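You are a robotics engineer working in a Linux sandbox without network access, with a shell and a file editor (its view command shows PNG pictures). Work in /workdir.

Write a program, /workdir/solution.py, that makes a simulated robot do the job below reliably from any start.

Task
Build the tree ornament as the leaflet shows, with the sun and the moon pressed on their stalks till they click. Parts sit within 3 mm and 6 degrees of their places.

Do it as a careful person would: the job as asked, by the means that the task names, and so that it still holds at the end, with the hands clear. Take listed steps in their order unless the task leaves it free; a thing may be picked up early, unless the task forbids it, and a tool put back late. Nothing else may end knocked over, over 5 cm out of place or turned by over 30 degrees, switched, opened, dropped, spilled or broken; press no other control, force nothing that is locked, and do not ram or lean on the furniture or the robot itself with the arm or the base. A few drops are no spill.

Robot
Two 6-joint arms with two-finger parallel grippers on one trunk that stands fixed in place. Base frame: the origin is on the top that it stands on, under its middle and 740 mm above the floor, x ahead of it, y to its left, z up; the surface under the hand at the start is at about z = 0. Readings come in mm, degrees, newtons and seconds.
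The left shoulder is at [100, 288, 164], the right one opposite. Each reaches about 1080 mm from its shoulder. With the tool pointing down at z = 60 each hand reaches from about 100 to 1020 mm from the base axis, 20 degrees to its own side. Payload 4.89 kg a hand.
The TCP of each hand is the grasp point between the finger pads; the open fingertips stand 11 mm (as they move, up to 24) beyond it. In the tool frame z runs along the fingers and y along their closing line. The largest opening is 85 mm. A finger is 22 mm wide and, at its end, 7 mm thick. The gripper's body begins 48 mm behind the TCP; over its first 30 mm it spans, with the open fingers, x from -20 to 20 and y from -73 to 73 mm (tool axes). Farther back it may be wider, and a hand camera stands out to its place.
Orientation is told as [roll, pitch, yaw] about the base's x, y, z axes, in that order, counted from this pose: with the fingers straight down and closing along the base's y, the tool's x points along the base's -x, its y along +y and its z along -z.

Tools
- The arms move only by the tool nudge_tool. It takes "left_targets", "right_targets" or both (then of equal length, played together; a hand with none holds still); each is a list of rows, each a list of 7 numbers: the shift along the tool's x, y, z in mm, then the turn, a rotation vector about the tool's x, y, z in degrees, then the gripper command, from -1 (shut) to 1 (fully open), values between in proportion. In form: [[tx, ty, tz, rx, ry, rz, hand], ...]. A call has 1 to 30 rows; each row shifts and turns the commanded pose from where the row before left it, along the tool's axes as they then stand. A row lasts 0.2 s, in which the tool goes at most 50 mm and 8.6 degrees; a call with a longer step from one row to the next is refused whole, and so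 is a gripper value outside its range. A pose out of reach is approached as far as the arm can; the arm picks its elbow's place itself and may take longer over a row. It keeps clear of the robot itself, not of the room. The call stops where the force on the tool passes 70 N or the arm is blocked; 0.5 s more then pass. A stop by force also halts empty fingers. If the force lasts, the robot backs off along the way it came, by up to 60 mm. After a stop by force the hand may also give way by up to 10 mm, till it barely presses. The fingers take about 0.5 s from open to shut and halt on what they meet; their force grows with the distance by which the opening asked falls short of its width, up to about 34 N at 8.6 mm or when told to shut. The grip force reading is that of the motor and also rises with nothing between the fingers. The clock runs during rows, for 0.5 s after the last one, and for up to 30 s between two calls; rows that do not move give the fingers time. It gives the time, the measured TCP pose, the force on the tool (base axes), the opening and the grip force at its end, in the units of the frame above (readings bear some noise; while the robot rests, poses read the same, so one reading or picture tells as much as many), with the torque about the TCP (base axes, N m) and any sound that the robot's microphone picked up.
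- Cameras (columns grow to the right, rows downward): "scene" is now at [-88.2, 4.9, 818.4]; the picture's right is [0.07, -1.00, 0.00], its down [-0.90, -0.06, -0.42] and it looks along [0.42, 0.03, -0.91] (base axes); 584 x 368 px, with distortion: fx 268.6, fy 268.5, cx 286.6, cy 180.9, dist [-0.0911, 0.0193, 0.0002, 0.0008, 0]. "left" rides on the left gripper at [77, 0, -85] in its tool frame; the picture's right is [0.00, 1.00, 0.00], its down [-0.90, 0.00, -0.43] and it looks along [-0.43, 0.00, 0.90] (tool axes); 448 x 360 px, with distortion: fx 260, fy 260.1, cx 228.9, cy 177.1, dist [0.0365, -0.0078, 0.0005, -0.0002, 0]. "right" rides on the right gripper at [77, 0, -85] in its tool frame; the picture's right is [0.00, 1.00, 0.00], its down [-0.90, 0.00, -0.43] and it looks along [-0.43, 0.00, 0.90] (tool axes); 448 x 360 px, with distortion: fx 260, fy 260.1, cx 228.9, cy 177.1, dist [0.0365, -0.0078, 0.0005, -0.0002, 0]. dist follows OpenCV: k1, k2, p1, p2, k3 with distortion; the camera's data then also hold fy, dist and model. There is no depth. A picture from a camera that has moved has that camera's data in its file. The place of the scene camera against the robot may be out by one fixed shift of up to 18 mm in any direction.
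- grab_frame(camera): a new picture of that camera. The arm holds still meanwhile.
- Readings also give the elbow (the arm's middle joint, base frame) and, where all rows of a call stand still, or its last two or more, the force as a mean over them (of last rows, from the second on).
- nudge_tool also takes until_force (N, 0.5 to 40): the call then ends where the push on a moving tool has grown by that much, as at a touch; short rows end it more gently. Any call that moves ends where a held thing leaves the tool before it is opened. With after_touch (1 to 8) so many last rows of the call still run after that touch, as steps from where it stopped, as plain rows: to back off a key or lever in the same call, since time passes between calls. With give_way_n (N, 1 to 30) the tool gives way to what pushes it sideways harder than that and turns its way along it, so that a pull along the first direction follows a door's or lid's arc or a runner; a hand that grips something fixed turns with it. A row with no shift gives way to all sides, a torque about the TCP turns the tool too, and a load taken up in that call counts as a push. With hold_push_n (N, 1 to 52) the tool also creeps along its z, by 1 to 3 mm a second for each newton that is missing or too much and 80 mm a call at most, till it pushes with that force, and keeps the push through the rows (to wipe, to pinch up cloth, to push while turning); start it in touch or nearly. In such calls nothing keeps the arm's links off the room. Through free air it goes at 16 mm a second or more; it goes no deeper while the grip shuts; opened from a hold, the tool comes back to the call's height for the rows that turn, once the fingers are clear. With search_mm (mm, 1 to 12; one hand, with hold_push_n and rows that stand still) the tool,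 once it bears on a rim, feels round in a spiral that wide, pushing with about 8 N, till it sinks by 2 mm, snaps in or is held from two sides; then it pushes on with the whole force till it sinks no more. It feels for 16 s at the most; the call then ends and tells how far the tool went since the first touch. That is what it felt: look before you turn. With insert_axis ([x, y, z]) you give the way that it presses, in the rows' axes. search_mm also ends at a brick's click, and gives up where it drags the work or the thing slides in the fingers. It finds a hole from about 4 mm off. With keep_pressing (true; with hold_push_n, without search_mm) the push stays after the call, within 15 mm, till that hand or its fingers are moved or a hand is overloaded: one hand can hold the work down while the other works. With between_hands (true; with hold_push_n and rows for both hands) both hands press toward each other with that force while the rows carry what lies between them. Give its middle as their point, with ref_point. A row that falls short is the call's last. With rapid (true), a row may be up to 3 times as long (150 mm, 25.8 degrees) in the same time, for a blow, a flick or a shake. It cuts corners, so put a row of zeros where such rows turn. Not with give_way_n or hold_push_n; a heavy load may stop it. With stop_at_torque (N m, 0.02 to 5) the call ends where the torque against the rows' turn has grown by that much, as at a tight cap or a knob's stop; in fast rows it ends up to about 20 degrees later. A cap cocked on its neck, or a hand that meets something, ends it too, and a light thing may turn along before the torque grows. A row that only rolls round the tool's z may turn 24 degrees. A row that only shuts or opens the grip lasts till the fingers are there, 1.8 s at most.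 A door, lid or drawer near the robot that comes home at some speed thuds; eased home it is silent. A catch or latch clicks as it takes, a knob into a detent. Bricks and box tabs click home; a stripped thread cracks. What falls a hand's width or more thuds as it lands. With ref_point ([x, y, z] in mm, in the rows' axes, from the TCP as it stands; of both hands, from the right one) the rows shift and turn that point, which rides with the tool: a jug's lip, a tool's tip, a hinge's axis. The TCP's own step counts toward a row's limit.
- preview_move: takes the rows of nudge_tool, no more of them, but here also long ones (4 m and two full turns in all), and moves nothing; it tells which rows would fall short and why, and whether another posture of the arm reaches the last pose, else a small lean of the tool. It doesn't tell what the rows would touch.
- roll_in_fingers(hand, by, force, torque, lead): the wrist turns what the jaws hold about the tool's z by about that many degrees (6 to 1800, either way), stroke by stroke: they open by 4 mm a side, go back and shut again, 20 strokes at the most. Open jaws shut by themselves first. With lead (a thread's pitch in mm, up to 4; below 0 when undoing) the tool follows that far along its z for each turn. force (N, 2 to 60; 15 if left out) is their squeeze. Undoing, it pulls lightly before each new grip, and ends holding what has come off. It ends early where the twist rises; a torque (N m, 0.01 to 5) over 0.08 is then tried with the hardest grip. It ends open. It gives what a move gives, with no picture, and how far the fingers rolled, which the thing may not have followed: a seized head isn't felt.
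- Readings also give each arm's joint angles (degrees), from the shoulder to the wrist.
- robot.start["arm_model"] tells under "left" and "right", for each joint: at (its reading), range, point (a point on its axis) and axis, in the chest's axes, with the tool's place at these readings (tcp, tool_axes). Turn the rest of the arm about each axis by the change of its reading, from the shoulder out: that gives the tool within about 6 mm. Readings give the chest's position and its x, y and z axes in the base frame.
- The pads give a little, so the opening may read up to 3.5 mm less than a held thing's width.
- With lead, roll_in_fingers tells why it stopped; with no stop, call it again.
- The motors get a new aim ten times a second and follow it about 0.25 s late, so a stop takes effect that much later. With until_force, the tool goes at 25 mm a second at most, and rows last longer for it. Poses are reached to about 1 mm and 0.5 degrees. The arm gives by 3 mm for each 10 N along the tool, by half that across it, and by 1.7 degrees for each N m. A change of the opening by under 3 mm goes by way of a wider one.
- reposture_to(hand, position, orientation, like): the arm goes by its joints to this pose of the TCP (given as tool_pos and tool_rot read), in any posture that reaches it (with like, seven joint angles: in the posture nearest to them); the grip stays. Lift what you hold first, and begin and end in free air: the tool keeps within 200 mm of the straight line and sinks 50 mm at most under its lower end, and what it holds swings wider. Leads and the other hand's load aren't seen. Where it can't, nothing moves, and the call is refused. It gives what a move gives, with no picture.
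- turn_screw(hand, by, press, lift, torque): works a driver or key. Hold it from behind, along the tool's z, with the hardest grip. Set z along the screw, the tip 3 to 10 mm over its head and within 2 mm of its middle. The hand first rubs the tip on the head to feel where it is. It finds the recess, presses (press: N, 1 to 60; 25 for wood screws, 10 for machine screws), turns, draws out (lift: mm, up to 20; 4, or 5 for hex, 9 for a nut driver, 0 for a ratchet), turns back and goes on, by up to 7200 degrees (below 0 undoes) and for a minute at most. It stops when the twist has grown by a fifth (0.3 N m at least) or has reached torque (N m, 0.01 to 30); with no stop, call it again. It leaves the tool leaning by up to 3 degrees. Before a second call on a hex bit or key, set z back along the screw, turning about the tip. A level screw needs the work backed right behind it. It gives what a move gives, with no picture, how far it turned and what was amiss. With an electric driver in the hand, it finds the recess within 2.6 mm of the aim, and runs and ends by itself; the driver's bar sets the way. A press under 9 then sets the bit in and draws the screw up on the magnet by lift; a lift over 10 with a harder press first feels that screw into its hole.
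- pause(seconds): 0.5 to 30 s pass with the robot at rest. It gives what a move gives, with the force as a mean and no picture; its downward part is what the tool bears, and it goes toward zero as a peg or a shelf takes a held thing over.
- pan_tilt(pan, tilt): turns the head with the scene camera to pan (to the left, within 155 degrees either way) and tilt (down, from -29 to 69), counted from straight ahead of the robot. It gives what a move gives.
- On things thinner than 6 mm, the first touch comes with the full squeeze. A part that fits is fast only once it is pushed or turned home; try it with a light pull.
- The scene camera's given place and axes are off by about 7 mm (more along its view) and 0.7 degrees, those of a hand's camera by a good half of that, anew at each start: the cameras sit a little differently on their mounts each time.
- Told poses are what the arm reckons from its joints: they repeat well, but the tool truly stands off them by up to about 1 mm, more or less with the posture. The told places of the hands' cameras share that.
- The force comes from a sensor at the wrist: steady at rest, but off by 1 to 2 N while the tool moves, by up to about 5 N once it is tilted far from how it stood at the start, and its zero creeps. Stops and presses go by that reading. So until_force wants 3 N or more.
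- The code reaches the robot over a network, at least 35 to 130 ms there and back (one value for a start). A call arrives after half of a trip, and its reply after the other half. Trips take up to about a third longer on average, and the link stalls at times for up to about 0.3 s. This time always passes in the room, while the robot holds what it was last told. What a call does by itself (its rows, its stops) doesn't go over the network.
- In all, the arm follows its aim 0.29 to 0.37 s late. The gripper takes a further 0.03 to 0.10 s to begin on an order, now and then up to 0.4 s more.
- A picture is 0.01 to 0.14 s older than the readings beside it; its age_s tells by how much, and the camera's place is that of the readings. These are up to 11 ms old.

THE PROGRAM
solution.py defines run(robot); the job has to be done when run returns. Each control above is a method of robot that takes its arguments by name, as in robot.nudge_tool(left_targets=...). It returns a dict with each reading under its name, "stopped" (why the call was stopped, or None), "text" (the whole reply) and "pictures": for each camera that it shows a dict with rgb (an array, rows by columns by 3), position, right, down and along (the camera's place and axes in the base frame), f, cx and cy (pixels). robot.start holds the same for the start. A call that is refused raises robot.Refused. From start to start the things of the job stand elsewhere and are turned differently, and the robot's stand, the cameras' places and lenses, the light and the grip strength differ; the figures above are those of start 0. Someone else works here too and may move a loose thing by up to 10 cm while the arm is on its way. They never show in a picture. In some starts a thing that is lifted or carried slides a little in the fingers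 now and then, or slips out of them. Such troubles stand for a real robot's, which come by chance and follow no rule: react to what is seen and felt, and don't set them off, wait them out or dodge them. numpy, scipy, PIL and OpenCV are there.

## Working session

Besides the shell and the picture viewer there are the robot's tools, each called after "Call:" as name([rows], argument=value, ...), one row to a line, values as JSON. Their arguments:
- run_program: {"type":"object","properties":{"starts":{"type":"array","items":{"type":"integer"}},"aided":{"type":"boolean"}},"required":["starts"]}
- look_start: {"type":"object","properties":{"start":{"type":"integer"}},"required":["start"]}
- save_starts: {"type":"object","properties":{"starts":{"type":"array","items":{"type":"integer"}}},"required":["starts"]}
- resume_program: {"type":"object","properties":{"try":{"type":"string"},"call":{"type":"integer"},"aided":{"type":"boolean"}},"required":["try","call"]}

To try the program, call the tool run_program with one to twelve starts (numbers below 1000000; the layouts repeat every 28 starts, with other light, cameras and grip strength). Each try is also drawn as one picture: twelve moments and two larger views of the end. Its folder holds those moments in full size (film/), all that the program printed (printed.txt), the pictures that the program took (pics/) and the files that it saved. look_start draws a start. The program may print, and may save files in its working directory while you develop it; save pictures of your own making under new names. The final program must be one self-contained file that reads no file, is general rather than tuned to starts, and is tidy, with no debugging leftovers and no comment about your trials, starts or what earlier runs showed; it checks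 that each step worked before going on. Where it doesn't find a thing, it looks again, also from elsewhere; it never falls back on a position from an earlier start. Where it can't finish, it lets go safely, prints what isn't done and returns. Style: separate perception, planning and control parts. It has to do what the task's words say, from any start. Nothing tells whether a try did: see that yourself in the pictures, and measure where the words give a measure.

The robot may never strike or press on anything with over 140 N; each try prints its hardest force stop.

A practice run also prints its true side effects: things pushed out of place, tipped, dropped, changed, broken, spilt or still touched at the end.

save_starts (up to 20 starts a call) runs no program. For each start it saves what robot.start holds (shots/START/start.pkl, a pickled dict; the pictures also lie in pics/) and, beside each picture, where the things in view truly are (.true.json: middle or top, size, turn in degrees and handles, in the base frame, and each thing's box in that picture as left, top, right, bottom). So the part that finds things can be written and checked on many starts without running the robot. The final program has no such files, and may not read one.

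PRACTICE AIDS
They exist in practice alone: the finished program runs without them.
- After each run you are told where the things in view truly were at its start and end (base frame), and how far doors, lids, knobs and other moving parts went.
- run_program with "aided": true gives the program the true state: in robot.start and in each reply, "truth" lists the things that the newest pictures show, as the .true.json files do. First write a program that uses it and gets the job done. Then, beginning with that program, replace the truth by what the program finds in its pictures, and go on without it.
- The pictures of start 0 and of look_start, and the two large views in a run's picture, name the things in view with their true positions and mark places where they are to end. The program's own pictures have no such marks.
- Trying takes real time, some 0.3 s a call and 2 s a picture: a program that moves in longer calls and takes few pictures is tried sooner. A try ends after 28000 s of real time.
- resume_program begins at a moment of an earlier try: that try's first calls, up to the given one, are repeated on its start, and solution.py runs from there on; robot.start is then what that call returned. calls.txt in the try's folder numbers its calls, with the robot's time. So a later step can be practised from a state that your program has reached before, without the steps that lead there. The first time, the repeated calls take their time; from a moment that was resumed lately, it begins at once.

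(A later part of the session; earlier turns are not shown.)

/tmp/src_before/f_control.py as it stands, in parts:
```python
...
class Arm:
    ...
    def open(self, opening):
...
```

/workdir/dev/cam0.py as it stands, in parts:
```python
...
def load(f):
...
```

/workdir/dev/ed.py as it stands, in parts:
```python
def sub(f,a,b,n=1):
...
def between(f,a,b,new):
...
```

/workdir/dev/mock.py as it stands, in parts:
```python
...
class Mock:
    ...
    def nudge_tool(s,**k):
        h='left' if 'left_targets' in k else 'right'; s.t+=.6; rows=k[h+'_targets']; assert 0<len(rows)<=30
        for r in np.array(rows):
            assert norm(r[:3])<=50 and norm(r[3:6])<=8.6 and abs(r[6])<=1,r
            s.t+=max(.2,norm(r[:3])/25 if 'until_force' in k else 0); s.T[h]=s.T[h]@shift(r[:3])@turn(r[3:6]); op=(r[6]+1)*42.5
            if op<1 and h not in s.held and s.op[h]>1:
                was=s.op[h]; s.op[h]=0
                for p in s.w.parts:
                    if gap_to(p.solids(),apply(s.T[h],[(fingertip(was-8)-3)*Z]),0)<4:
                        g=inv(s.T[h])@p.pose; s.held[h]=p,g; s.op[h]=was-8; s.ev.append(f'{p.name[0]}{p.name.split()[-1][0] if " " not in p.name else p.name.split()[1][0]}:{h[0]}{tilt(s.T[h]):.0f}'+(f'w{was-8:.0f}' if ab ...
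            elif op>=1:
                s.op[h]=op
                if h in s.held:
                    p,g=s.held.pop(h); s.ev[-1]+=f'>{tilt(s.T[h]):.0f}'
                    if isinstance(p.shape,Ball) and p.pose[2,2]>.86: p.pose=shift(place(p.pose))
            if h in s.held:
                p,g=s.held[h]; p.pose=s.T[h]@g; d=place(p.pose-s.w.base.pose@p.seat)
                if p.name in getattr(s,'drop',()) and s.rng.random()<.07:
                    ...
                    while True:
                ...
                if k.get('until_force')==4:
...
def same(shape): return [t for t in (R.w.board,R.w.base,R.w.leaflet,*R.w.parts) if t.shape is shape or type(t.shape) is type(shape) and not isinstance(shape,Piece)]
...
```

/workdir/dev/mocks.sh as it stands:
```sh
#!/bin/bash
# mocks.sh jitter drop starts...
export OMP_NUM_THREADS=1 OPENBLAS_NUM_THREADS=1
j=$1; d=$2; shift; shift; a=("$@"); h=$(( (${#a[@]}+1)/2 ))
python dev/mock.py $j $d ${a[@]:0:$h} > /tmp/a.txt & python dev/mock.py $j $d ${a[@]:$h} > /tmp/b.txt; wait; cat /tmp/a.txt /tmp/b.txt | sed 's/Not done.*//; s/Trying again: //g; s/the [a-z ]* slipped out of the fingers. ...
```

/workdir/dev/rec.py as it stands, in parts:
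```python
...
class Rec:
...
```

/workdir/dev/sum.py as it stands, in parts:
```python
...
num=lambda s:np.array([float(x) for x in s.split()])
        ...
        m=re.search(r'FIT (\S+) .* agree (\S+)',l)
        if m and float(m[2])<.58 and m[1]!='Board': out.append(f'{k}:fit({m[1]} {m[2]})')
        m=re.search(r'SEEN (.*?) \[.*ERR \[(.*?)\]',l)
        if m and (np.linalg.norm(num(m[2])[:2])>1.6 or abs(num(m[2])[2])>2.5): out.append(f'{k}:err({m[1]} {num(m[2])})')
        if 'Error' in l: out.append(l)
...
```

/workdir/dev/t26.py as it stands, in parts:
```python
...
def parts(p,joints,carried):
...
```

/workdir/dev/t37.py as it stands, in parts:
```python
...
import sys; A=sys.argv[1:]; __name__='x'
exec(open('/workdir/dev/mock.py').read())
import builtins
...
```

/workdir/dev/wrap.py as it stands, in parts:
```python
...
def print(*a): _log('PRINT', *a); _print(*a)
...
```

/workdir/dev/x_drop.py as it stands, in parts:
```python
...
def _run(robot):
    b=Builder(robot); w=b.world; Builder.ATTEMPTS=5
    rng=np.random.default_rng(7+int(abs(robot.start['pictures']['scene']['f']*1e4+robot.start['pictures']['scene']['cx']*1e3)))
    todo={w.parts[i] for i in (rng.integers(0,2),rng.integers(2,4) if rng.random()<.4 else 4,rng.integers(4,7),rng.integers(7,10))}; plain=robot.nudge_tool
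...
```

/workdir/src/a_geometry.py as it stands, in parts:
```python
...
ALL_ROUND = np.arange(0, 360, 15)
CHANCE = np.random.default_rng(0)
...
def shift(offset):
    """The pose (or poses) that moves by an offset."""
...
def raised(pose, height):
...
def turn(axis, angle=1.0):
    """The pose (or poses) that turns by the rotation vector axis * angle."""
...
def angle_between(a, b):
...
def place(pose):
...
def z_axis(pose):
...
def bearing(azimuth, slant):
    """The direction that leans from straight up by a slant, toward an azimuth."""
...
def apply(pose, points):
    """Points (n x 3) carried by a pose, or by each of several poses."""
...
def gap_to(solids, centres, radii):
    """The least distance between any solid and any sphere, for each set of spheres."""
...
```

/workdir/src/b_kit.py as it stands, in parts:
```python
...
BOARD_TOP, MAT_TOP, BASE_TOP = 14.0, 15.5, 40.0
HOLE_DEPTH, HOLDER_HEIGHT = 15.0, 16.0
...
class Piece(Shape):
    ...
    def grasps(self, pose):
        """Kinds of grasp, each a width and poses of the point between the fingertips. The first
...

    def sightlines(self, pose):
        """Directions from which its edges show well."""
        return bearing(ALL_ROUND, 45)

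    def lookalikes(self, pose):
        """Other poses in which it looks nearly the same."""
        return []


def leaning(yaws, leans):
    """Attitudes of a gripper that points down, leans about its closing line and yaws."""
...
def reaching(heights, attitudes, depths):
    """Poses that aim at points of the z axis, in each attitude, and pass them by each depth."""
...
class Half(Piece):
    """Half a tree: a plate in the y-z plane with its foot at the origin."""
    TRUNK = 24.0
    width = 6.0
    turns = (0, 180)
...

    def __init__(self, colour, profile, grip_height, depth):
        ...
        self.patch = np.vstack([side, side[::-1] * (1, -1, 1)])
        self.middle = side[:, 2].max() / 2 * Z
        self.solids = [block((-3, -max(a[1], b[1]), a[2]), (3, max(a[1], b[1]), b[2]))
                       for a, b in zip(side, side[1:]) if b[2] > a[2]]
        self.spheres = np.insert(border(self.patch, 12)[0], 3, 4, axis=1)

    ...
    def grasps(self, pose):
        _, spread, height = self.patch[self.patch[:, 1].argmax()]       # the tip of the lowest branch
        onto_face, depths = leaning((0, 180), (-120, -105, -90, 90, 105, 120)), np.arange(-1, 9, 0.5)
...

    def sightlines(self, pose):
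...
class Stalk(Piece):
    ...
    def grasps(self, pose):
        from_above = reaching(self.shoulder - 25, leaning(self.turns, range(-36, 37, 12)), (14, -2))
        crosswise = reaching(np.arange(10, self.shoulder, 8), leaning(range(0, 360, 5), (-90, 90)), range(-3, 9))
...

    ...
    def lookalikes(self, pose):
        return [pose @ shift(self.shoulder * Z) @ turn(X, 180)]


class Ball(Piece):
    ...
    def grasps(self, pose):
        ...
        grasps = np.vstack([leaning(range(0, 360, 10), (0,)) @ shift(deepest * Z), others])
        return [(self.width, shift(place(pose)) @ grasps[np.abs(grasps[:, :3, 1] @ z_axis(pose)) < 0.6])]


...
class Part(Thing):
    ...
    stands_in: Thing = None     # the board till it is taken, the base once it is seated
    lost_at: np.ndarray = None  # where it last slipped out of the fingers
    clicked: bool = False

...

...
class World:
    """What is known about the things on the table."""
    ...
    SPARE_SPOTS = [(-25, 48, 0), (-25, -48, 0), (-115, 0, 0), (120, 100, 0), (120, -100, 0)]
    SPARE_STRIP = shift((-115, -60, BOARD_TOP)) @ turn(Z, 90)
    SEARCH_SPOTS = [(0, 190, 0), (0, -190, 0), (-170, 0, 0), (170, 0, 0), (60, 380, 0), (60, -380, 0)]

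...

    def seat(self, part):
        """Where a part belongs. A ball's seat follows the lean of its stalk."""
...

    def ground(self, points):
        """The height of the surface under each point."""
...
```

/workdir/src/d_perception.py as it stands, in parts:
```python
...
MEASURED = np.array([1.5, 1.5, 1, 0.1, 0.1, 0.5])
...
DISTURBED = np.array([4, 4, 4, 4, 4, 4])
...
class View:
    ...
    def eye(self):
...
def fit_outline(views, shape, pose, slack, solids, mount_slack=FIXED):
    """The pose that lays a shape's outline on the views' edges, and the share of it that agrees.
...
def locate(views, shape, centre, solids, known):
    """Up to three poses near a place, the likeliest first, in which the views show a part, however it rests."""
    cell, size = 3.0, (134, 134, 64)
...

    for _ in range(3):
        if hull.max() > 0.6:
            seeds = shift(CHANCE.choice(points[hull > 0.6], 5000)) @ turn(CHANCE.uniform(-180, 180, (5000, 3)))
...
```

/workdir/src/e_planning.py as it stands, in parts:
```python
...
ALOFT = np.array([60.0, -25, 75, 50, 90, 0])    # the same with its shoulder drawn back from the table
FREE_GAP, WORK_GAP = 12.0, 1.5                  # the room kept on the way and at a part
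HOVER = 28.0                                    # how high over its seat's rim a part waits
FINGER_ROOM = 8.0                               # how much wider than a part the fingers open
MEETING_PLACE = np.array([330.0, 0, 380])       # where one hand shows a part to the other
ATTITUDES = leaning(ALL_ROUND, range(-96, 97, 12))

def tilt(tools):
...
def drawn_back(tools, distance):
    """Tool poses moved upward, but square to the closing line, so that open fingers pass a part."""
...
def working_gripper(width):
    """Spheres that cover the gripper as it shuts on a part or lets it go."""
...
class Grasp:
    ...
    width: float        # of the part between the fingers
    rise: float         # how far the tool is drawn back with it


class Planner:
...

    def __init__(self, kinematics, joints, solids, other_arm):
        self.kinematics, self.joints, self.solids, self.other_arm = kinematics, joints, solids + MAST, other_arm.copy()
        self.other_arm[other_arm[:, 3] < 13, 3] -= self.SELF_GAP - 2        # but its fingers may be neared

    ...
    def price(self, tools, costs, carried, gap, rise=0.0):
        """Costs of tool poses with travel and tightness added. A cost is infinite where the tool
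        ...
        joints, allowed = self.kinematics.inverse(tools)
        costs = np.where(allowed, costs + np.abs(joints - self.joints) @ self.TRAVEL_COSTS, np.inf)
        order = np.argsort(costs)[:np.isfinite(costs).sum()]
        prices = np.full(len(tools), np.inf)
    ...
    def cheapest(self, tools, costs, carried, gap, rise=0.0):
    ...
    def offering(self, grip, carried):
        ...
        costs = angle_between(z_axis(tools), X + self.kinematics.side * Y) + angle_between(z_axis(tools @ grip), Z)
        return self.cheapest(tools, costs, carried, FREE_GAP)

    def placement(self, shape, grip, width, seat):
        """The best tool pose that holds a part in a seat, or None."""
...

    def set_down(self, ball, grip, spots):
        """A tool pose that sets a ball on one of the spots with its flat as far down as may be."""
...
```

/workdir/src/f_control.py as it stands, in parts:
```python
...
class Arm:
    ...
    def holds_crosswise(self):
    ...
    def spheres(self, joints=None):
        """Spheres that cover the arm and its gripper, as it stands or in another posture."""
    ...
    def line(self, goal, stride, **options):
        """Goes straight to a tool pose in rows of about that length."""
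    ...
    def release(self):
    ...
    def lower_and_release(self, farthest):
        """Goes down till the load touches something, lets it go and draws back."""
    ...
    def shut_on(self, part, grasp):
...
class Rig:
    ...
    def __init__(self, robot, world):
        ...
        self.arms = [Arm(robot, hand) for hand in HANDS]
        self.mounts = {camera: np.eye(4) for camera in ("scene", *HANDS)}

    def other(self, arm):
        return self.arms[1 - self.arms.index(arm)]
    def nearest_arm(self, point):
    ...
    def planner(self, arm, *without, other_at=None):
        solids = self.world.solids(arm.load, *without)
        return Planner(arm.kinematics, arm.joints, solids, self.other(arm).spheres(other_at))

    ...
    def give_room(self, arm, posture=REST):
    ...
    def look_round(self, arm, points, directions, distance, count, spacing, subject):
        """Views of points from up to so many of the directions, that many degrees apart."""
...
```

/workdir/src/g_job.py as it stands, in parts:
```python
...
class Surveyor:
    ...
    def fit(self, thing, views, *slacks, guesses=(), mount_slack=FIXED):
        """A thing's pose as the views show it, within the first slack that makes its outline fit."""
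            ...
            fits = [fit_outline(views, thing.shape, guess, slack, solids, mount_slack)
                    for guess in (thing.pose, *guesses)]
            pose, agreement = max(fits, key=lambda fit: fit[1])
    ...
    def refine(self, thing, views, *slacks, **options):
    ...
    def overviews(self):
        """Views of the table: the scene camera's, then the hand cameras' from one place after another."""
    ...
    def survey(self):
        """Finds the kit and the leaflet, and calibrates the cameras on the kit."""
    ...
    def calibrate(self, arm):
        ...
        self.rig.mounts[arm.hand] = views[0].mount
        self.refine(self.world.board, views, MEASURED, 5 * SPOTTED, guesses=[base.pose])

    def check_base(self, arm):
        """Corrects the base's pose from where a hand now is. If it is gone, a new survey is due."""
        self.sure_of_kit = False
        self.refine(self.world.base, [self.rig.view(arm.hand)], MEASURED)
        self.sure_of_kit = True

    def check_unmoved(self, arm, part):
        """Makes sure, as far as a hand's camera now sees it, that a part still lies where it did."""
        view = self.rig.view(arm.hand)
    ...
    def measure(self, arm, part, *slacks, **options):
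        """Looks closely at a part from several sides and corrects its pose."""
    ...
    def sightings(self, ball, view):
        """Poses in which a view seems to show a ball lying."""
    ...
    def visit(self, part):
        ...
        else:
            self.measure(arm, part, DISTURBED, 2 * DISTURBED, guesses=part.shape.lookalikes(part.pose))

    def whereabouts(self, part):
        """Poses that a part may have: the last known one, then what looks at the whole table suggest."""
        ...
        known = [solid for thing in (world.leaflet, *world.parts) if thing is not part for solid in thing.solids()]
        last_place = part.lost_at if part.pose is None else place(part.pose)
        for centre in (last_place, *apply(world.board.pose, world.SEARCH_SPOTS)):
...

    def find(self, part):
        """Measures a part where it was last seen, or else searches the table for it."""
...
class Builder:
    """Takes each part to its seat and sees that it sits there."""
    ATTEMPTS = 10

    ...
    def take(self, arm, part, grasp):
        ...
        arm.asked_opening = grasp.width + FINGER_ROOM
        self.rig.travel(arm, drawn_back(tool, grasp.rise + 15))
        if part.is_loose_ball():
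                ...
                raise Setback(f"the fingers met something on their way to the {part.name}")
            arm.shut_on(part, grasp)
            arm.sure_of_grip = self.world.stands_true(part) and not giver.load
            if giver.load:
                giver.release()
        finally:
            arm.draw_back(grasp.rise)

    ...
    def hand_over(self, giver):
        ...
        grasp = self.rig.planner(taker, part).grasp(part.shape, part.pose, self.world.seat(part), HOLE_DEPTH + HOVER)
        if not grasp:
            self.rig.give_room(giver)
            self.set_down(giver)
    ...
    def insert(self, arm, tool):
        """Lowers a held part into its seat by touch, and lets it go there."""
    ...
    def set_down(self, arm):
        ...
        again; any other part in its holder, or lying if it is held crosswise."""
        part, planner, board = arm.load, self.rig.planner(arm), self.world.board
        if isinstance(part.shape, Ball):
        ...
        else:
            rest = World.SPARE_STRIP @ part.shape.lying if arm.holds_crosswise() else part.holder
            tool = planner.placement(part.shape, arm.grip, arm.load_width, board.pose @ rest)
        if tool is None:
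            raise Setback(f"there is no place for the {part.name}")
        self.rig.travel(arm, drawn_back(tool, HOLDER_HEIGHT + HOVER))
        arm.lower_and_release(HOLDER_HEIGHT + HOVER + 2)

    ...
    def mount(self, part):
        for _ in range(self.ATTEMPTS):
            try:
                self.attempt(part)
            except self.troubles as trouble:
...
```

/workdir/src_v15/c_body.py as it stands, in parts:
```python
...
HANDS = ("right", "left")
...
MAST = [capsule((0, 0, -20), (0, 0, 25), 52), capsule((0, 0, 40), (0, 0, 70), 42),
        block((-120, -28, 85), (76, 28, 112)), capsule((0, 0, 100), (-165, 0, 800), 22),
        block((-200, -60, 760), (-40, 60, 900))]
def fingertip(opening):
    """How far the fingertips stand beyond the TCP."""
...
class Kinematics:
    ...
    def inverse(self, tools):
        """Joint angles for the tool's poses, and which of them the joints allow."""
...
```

```bash
cd /workdir && python - <<'E'
import sys; sys.path.insert(0,'/workdir/dev')
from ed import *
A,B,C,D,E_,F,G='a_geometry.py','b_kit.py','c_body.py','d_perception.py','e_planning.py','f_control.py','g_job.py'
between(B,'        _, spread, height = self.patch','    def sightlines(self, pose):\n        directions = super','''        yield self.width, pose @ reaching(self.grip_height, leaning((90, 270), range(-40, 41, 10)), 0)
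        yield self.width, pose @ reaching(range(0, 70, 8), leaning((90, 270), range(-180, 180, 15)), (-14, -7, 0, 7))
        for half_width, height in self.corners:
            for slant in (0, 15, -15, 30, -30, 45, -45):
                attitudes = leaning((-10, 0, 10, 170, 180, 190), (90 + slant, -90 - slant))
                depths = np.arange(-0.5, 7, 0.5) - 11 * np.tan(np.radians(abs(slant)))      # a pad's corner dips
                yield 2 * half_width, pose @ reaching(height + np.arange(-6, 7, 4), attitudes, depths)

''')
sub(B,'    TRUNK = 24.0\n','')
sub(B,'''        self.middle = side[:, 2].max() / 2 * Z
''','''        self.middle = side[:, 2].max() / 2 * Z
        branches = [b[1:] for a, b, c in zip(side, side[1:], side[2:]) if b[1] > max(a[1], c[1])]
        self.corners = [(12, branches[0][1] - 20), (12, 2), *branches]      # where it can be taken by its edges
''')
between(B,'        from_above = reaching(','    def sightlines(self, pose):\n        """A lying','''        yield self.width, pose @ reaching(self.shoulder - 25, leaning(self.turns, range(-36, 37, 12)), (14, -2))
        crosswise = leaning(range(0, 360, 4), (-90, 90))
        yield self.width, pose @ reaching(np.linspace(-3, self.shoulder + 3, 19), crosswise, np.arange(1.5, 8))

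''')
sub(B,'''        return [(self.width, shift(place(pose)) @ grasps[np.abs(grasps[:, :3, 1] @ z_axis(pose)) < 0.6])]''','''        yield self.width, shift(place(pose)) @ grasps[np.abs(grasps[:, :3, 1] @ z_axis(pose)) < 0.6]''')
sub(B,'''        """Other poses in which it looks nearly the same."""
        return []''','''        """A pose, and those in which the shape looks nearly the same."""
        return [pose]''')
sub(B,'return [pose @ shift(self.shoulder * Z) @ turn(X, 180)]','return [pose, pose @ shift(self.shoulder * Z) @ turn(X, 180)]')
sub(B,'    SPARE_STRIP = shift((-115, -60, BOARD_TOP)) @ turn(Z, 90)\n','    SPARE_STRIPS = [(-110, 0, BOARD_TOP), (110, 0, BOARD_TOP), (90, 420, 0), (90, -420, 0)]\n')
sub(B,'''    def ground(self, points):''','''    def resting_places(self, part, lying):
        """Poses just above those in which a long part can be left, lying or standing."""
        if not lying:
            return self.board.pose @ part.holder
        strips = shift(self.SPARE_STRIPS)[:, None] @ turn(Z, (90, 270))
        return raised(self.board.pose @ strips @ part.shape.lying @ shift(-part.shape.middle), 10)

    def ground(self, points):''')
sub(B,'Poses just above those in which a long part can be left, lying or standing.','Where a long part can be left: standing in its holder, or lying just over a spare strip.')
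# perception
sub(D,'Up to three poses near a place,','A few poses near a place,'); sub(D,'''    for _ in range(3):
        if hull''','''    for _ in range(6):
        if hull''')
# planning
sub(E_,'''    def __init__(self, kinematics, joints, solids, other_arm):
        self.kinematics, self.joints, self.solids, self.other_arm = kinematics, joints, solids + MAST, other_arm.copy()
''','''    def __init__(self, kinematics, joints, solids, other_arm, bias):
        self.kinematics, self.joints, self.solids = kinematics, joints, solids + MAST
        self.bias = bias        # a cost for turning the hand's camera that way
        self.other_arm = other_arm.copy()
''')
sub(E_,'''        costs = np.where(allowed, costs + np.abs(joints - self.joints) @ self.TRAVEL_COSTS, np.inf)
''','''        costs = costs + np.abs(joints - self.joints) @ self.TRAVEL_COSTS + tools[:, :3, 0] @ self.bias
        costs[~allowed] = np.inf
''')
between(E_,'    def placement(','    def set_down(','''    def placement(self, shape, grip, width, seats):
        """The best tool pose that holds a part in a seat (or in one of several), or None."""
        tools = np.reshape(seats[..., None, :, :] @ turn(Z, shape.turns) @ inv(grip), (-1, 4, 4))
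        costs = np.where(tilt(tools) < 45, tilt(tools), np.inf)
        costs = self.price(tools, costs, working_gripper(width), WORK_GAP, shape.depth + HOVER)
        return tools[costs.argmin()] if np.isfinite(costs).any() else None

    def grasp(self, shape, pose, seat, rise):
        """The best way to take a part, or None. One that can also seat it comes first."""
        for kind, (width, tips) in enumerate(shape.grasps(pose)):
            tools = tips[(tilt(tips) < 70) & (np.abs(tips[:, 2, 1]) < 0.65)] @ shift(-fingertip(width) * Z)
            aside, _, beyond = apply(inv(tools) @ pose, [shape.middle])[:, 0].T
            costs = angle_between(z_axis(tools), -z_axis(pose)) + 0.3 * tilt(tools) + 2 * beyond + np.abs(aside)
            costs = self.price(tools, costs, working_gripper(width), TOUCH_GAP if kind else WORK_GAP, rise + RUN_UP)
            ranked = tools[np.argsort(costs)[:min(20, np.isfinite(costs).sum())]]
            if len(ranked):
                seating = (tool for tool in ranked if self.placement(shape, inv(tool) @ pose, width, seat) is not None)
                return Grasp(next(seating, ranked[0]), width, rise, crosswise=kind > 0)
        return None

''')
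sub(E_,'''    rise: float         # how far the tool is drawn back with it
''','''    rise: float         # how far the tool is drawn back with it
    crosswise: bool
''')
sub(E_,'FREE_GAP, WORK_GAP = 12.0, 1.5                  # the room kept on the way and at a part\n','FREE_GAP, WORK_GAP, TOUCH_GAP = 12.0, 1.5, 0.2  # the room kept on the way, at a part, and at a fallen part\n')
sub(E_,'FINGER_ROOM = 8.0','RUN_UP = 15.0                                   # how much higher the empty fingers wait\nFINGER_ROOM = 8.0')
# control
sub(F,'''        self.mounts = {camera: np.eye(4) for camera in ("scene", *HANDS)}
''','''        self.mounts = {camera: np.eye(4) for camera in ("scene", *HANDS)}
        self.bias = np.zeros(3)     # makes the plans of a new attempt differ from the last
''')
sub(F,'self.other(arm).spheres(other_at))','self.other(arm).spheres(other_at), self.bias)')
# job
sub(G,'for guess in (thing.pose, *guesses)]','for guess in guesses or [thing.pose]]')
sub(G,'guesses=[base.pose])','guesses=[self.world.board.pose, base.pose])')
sub(G,'''            self.measure(arm, part, DISTURBED, 2 * DISTURBED, guesses=part.shape.lookalikes(part.pose))
''','''            not_on_its_head = [pose for pose in part.shape.lookalikes(part.pose) if z_axis(pose) @ Z > -0.8]
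            self.measure(arm, part, DISTURBED, 2 * DISTURBED, guesses=not_on_its_head)
''')
between(G,'    def whereabouts(','    def find(','''    def search_round(self, part, centre):
        """Poses near a place in which views from high up show a long part."""
        world, shape, arm = self.world, part.shape, self.rig.nearest_arm(centre)
        self.rig.give_room(arm)
        views = self.rig.look_round(arm, np.array([[*centre[:2], 50]]), bearing(ALL_ROUND, 35), 300, 4, 35, part)
        solids = world.solids(part) + MAST
        known = [solid for thing in (world.leaflet, *world.parts) if thing is not part for solid in thing.solids()]
        homes = [pose for pose in (world.board.pose @ part.holder, world.seat(part)) if norm(place(pose) - centre) < 250]
        for guess in chain(homes, locate(views, shape, centre, solids, known)):
            pose, agreement = fit_outline(views, shape, guess, DISTURBED, solids)
            if agreement > 0.9 * shape.agreement:
                yield pose

    def whereabouts(self, part):
        """Poses that a part may have: the last known one, then what looks at the whole table suggest."""
        board = self.world.board
        if part.pose is not None:
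            part.last_place = place(part.pose)
            yield part.pose
        if part.stands_in is board:
            self.survey()
            yield part.pose
        if isinstance(part.shape, Ball):
            for view in self.overviews():
                yield from self.sightings(part, view)
            return
        part.pose = board.pose @ part.holder        # the arms keep clear of it there, in case it fell back
        for centre in (part.last_place, *apply(board.pose, World.SEARCH_SPOTS)):
            with suppress(Setback):
                yield from self.search_round(part, centre)

''')
sub(B,'    lost_at: np.ndarray = None  # where it last slipped out of the fingers\n','    last_place: np.ndarray = None       # where a search for it begins\n')
sub(F,'lost_at','last_place',0)
sub(G,'grasp.rise + 15','grasp.rise + RUN_UP')
sub(G,'''            arm.shut_on(part, grasp)
''','''            if grasp.crosswise:
                arm.line(drawn_back(tool, -3), 1, until_force=4)        # down to what it lies on
            arm.shut_on(part, grasp)
''')
sub(G,'        if not grasp:\n','        if not grasp or grasp.crosswise:\n')
between(G,'            rest = World.SPARE_STRIP','        if tool is None:','''            places = self.world.resting_places(part, lying=arm.holds_crosswise())
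            tool = planner.placement(part.shape, arm.grip, arm.load_width, places)
''')
sub(G,'part, planner, board = arm.load, self.rig.planner(arm), self.world.board','part, planner = arm.load, self.rig.planner(arm)')
sub(G,'arm.lower_and_release(HOLDER_HEIGHT + HOVER + 2)','arm.lower_and_release(HOLDER_HEIGHT + HOVER + (10 if arm.holds_crosswise() else 2))')
sub(G,'''        for _ in range(self.ATTEMPTS):
            try:
''','''        for count in range(self.ATTEMPTS):
            self.rig.bias = min(count, 2) * 5 * bearing(CHANCE.uniform(0, 360), 90)
            try:
''')
sub(G,'ATTEMPTS = 10','ATTEMPTS = 12')
E
export OMP_NUM_THREADS=1; K="0:4 0:7 11:5 11:7 13:5 13:6 13:8 13:9 6:9 1:7 1:8 12:5 12:8 18:6 18:7 6:1 13:1 12:1 1:4"; timeout 570 python dev/t37.py 0 $K > /tmp/a.txt 2>&1 & timeout 570 python dev/t37.py 1 $K >/tmp/b.txt 2>&1; wait; cat /tmp/a.txt /tmp/b.txt
```

```text
0:4 90 ok sw:l16w24>15 sw:r0w24 sw:l0>90>0 the right hand cannot take over the short wooden half.
0:7 90 FAIL the fingers did not shut on the teal resin half.
11:5 90 ok rw:l1w24 rw:r12>90>0
11:7 74 ok tr:r1w47 tr:l40>75>40 tr:r0>0 the teal resin half has to be taken another way.
13:1 89 ok ls:r4 ls:l12>90>0
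13:5 73 ok rw:l24w24 rw:r40>75>40
13:6 74 ok lw:l35w24 lw:r0>90>0
13:8 105 ok lr:r39w24 lr:l0>75>0
13:9 90 FAIL rw:l30w24 there is no room for the hand.@hand_over.offering.cheapest
6:1 100 ok ls:l21 ls:r12>90>0
6:9 92 ok rr:r19w24 rr:l0>75>0
1:4 90 ok sw:l1w24 sw:r12>90>0
1:7 74 FAIL no hand can get at the teal resin half.
1:8 113 FAIL lr:l23w66 there is no clear way for the arm.@hand_over.travel.route
12:1 90 FAIL ls:r6 ls:l12>90 there is no clear way for the arm.@hand_over.give_room.park.travel.route there is no place for the long stalk.@deliver.set_down
12:5 79 ok rw:r19w24>31 rw:l0w24 rw:r12>90>0 the left hand cannot take over the right wooden half.
12:8 86 ok lr:l11w43>15 lr:l0w24 lr:r20>90>20 the right hand cannot take over the left resin half.
18:6 97 ok lw:l28w24 lw:r20>105>20
18:7 107 FAIL tr:r31 there is no place for the teal resin half.@hand_over.set_down
```

```bash
cd /workdir && python - <<'E'
import sys; sys.path.insert(0,'/workdir/dev')
from ed import *
A,B,C,D,E_,F,G='a_geometry.py','b_kit.py','c_body.py','d_perception.py','e_planning.py','f_control.py','g_job.py'
sub(B,'''        yield self.width, pose @ reaching(range(0, 70, 8), leaning((90, 270), range(-180, 180, 15)), (-14, -7, 0, 7))
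''','''        onto_edge = leaning((90, 270), np.r_[-120:-69:10, 70:121:10])
        yield self.width, pose @ reaching(np.arange(0, self.grip_height - 18, 6), onto_edge, (-4, 2, 8))
''')
sub(E_,'''        return self.cheapest(tools, costs, carried, FREE_GAP)

    def placement''','''        can_back_off = self.kinematics.inverse(tools @ BACK_OFF)[1]
        return self.cheapest(tools, np.where(can_back_off, costs, np.inf), carried, FREE_GAP)

    def placement''')
sub(E_,'ATTITUDES = leaning','BACK_OFF = shift(-35 * Z)                       # how a hand leaves a part that the other has taken\nATTITUDES = leaning')
sub(G,'''                giver.release()
''','''                giver.release()
                giver.line(giver.pose @ BACK_OFF, 8)
''')
f='dev/mock.py'; s=open(f).read()
s=s.replace("for p in s.w.parts:\n                    if gap_to(p.solids(),apply(s.T[h],[(fingertip(was-8)-3)*Z]),0)<4:","gp=lambda p:gap_to(p.solids(),apply(s.T[h],[(x,0,fingertip(was-8)-3) for x in (-10,0,10)]),0)\n                for p in sorted(s.w.parts,key=gp):\n                    if gp(p)<4:")
open(f,'w').write(s)
E
export OMP_NUM_THREADS=1; K="0:7 13:9 1:8 12:1 18:7 6:7 0:0 1:5 11:1"; timeout 570 python dev/t37.py 0 $K > /tmp/a.txt 2>&1 & timeout 570 python dev/t37.py 1 $K >/tmp/b.txt 2>&1; wait; cat /tmp/a.txt /tmp/b.txt; dev/lg.sh 018_start26 52 135 150 | grep "FIT Base\|SEEN\|PRINT" | head -20
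```

```text
0:0 90 ok ss:r1 ss:l5>90>12
0:7 90 FAIL tr:l15w24 there is no clear way for the arm.@hand_over.travel.route
11:1 90 ok ls:r0 ls:l2>90>12
13:9 90 FAIL rw:l30w24 there is no room for the hand.@hand_over.offering.cheapest
1:5 108 ok rw:l20w24 rw:r12>90>0
1:8 113 FAIL lr:l23w66 there is no clear way for the arm.@hand_over.travel.route
12:1 90 ok ls:r6 ls:l12>90>0
18:7 107 FAIL tr:r36 there is no place for the teal resin half.@hand_over.set_down
67 116s SEEN short stalk [200.6 320.4 65.5] tilt 0.1 ERR [-0.4 -0.6 -0.5] ttilt 0
75 131s FIT Base [20] agree 1.00 moved [ 0.1 4.6 -0.2] [-0. 0. -1.1]
75 131s SEEN ornament base [236.4 24.3 28.2] tilt 0.2 ERR [-0.6 -0.7 0.2] ttilt 0
85 146s SEEN short stalk [275.4 -24.7 76.1] tilt 0.1 ERR [-0.6 -0.7 -0.9] ttilt 0
93 166s SEEN long stalk [ 184.7 -266.2 86.3] tilt 5.0 ERR [-0.3 -0.2 0.3] ttilt 5
101 180s FIT Base [25] agree 1.00 moved [ 0.2 -0.1 0.1] [-0. 0. -0.3]
101 180s SEEN ornament base [236.6 24.1 28.3] tilt 0.2 ERR [-0.4 -0.9 0.3] ttilt 0
111 195s SEEN long stalk [278.1 71.8 96.2] tilt 0.3 ERR [ 0.1 -0.2 -0.8] ttilt 0
124 219s SEEN moon [ 61.2 196.7 13. ] tilt 0.0 ERR [-0.8 -0.3 -0. ] ttilt 0
133 234s FIT Base [33] agree 0.94 moved [-0.2 0.2 -0.3] [ 0. -0. 0.3]
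133 234s SEEN ornament base [236.4 24.4 27.9] tilt 0.2 ERR [-0.6 -0.6 -0.1] ttilt 0
```

```bash
cd /workdir && python - <<'E'
import re,glob,numpy as np
m=[]
for f in glob.glob('runs/015*/log.txt')+glob.glob('runs/018*/log.txt'):
    for l in open(f):
        x=re.search(r'FIT Base \[\d+\] agree (\S+) moved \[(.*?)\]',l)
        if x: m.append((np.linalg.norm([float(v) for v in x[2].split()][:2]),float(x[1])))
m=np.array(m); print(len(m),np.sort(m[:,0])[-12:].round(1),np.sort(m[:,1])[:12])
E
cat > dev/t39.py <<'E'
exec(open('/workdir/dev/rec.py').read())
np.set_printoptions(precision=0)
for d in sorted(glob.glob('runs/017*'))[int(sys.argv[1])::2]:
    r=Rec(d); L=pickle.load(open(d+'/located.dat','rb'))
    for o in pickle.load(open(d+'/drop.dat','rb')):
        key=f"{d.split('start')[1]}:{o['i']}"; w=World()
        for x,p in zip((w.board,w.base,w.leaflet,*w.parts),o['poses']): x.pose=p
        for i,p in L.items():
            if i<o['i']: w.parts[i].pose=p
        part=w.parts[o['i']]; V=[r.view(n) for n in o['far']]; sol=w.solids(part)+MAST; sh=part.shape; out=[]
        for g in chain([w.board.pose@part.holder,w.base.pose@part.seat],locate(V,sh,o['lost'],sol,[s for t in (w.leaflet,*w.parts) if t is not part for s in t.solids()])):
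            if len(out)<2 and norm(place(g)-o['lost'])>250: out.append('-'); continue
            q,a=fit_outline(V,sh,g,DISTURBED,sol); e=norm(apply(q,[sh.middle])[0]-o['t']['centre']); out.append(f'{a:.2f}/{e:.0f}')
            if a>.45 and e<12: break
        print(key,o['t']['tilt'],*out,flush=True)
E
export OMP_NUM_THREADS=1; timeout 570 python dev/t39.py 0 > /tmp/a.txt 2>&1 & timeout 570 python dev/t39.py 1 >/tmp/b.txt 2>&1; wait; cat /tmp/a.txt /tmp/b.txt
```

```text
182 [1.4 1.4 1.4 1.5 1.5 1.5 1.7 1.9 1.9 2.5 2.7 4.6] [0.89 0.89 0.9  0.91 0.91 0.91 0.92 0.92 0.92 0.93 0.93 0.93]
0:0 90 - 0.32/37 0.68/3
0:4 90 0.27/173 0.31/104 0.95/1
0:7 90 - 0.35/41 0.88/1
0:8 105 - 0.35/93 0.90/1
0:9 0 0.81/1
11:1 90 - - 0.75/3
11:5 90 0.20/120 - 0.81/1
11:6 89 0.22/108 0.29/71 0.79/2
11:7 74 0.39/47 0.29/190 0.88/0
11:8 0 - 0.81/1
11:9 0 - 0.47/4
13:0 90 - - 0.70/7
13:1 89 - - 0.86/3
13:4 82 0.34/141 0.41/107 0.79/2
13:5 73 0.34/54 - 0.77/2
13:6 74 0.21/100 0.30/64 0.74/2
13:7 0 0.14/96 0.28/123 0.78/1
13:8 105 0.16/157 - 0.87/1
13:9 90 - 0.30/85 0.90/1
6:0 90 - 0.31/27 0.73/8
6:1 100 0.22/91 - 0.69/3
6:5 121 - 0.30/63 0.66/2
6:6 88 0.22/110 0.19/72 0.78/1
6:7 107 0.23/64 0.40/229 0.77/0
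6:8 37 0.24/68 - 0.44/5 0.28/37 0.23/189 0.27/20 0.25/220 0.27/59
6:9 92 0.26/66 0.32/169 0.87/1
1:1 0 0.85/1
1:4 90 0.37/133 0.39/114 0.88/2
1:5 108 0.29/48 - 0.77/1
1:6 116 0.20/200 0.35/59 0.77/2
1:7 74 0.39/51 0.34/199 0.85/1
1:8 113 - 0.34/73 0.87/1
1:9 0 - 0.44/2 0.81/1
12:1 90 - - 0.87/3
12:5 79 - 0.24/169 0.83/1
12:6 88 0.20/100 0.31/60 0.83/1
12:7 101 0.31/54 0.32/165 0.83/1
12:8 86 - 0.30/55 0.83/1
12:9 0 0.44/85 0.31/103 0.72/1
18:0 0 - - 0.88/8
18:4 90 0.40/162 0.38/101 0.81/1
18:5 114 - 0.35/132 0.72/1
18:6 97 0.32/168 0.40/85 0.78/2
18:7 107 0.19/57 0.35/235 0.50/11
18:8 0 - 0.29/51 0.56/2
18:9 0 - 0.34/52 0.82/1
```

```bash
cd /workdir && python - <<'E'
import sys; sys.path.insert(0,'/workdir/dev')
from ed import *
G='g_job.py'
between(G,'        homes = [pose','    def whereabouts(','''        homes = [home for home in (world.holder(part), world.seat(part)) if norm((place(home) - centre)[:2]) < 120]
        guesses = [*homes, *locate(views, shape, centre, solids, known)]
        fits = sorted((fit_outline(views, shape, guess, DISTURBED, solids) for guess in guesses), key=lambda fit: -fit[1])
        return [pose for pose, agreement in fits if agreement > 0.85 * shape.agreement]

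''')
sub(G,'in which views from high up show a long part.','in which views from high up show a long part, the likeliest first.')
sub(G,'''        board = self.world.board
        if part.pose is not None:''','''        board = self.world.board
        if part.pose is not None:''')
sub(G,'part.pose = board.pose @ part.holder        #','part.pose = self.world.holder(part)     #')
sub('b_kit.py','''    def seat(self, part):''','''    def holder(self, part):
        return self.board.pose @ part.holder

    def seat(self, part):''')
sub('b_kit.py','''        if not lying:
            return self.board.pose @ part.holder''','''        if not lying:
            return self.holder(part)''')
between(G,'    def check_base(','    def check_unmoved','''    def check_base(self, arm):
        """Corrects the base's pose from where a hand now is. If it has moved, a new survey is due."""
        base, expected = self.world.base, self.world.base.pose
        self.sure_of_kit = False
        self.refine(base, [self.rig.view(arm.hand)], MEASURED)
        self.sure_of_kit = norm(place(base.pose - expected)[:2]) < 2.2

''')
sub('d_perception.py','''    for _ in range(6):
        if hull''','''    for _ in range(5):
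        if hull''')
E
sed -i 's/Builder.ATTEMPTS=5/Builder.ATTEMPTS=7/; s/default_rng(7+/default_rng(8+/' dev/x_drop.py
python - <<'E'
f='/workdir/dev/sum.py'; s=open(f).read()
s=s.replace("if m and float(m[2])<.58 and","if m and .5<=float(m[2])<.56 and").replace(">1.6 or abs(num(m[2])[2])>2.5",">2 or abs(num(m[2])[2])>3").replace("[:70])","[:70].replace('slipped out of the fingers.','SLIP').replace('Trying again: ',''))")
open(f,'w').write(s)
E
dev/mocks.sh 0 r 0 1 9 12; dev/build.sh dev/x_drop.py
```

```text
0 sim 467 cpu 18 pics 70 ss:l3 DROP[102.  53.  14.] the fingers did not shut on the sun.
1 sim 559 cpu 21 pics 79 ss:l0 DROP[-40. 266.  14.] ss:r0 ss:l12>90>0  the right hand cannot take over the short stalk.
9 sim 521 cpu 19 pics 75 ls:r0 DROP[ -49. -317.   14.] ls:r8 ls:l12>90>0 
12 sim 501 cpu 19 pics 75 ss:l0 DROP[ -4. 319.  14.] ss:l0 ss:r12>90>0 ss:l13>13 
1722 lines
```

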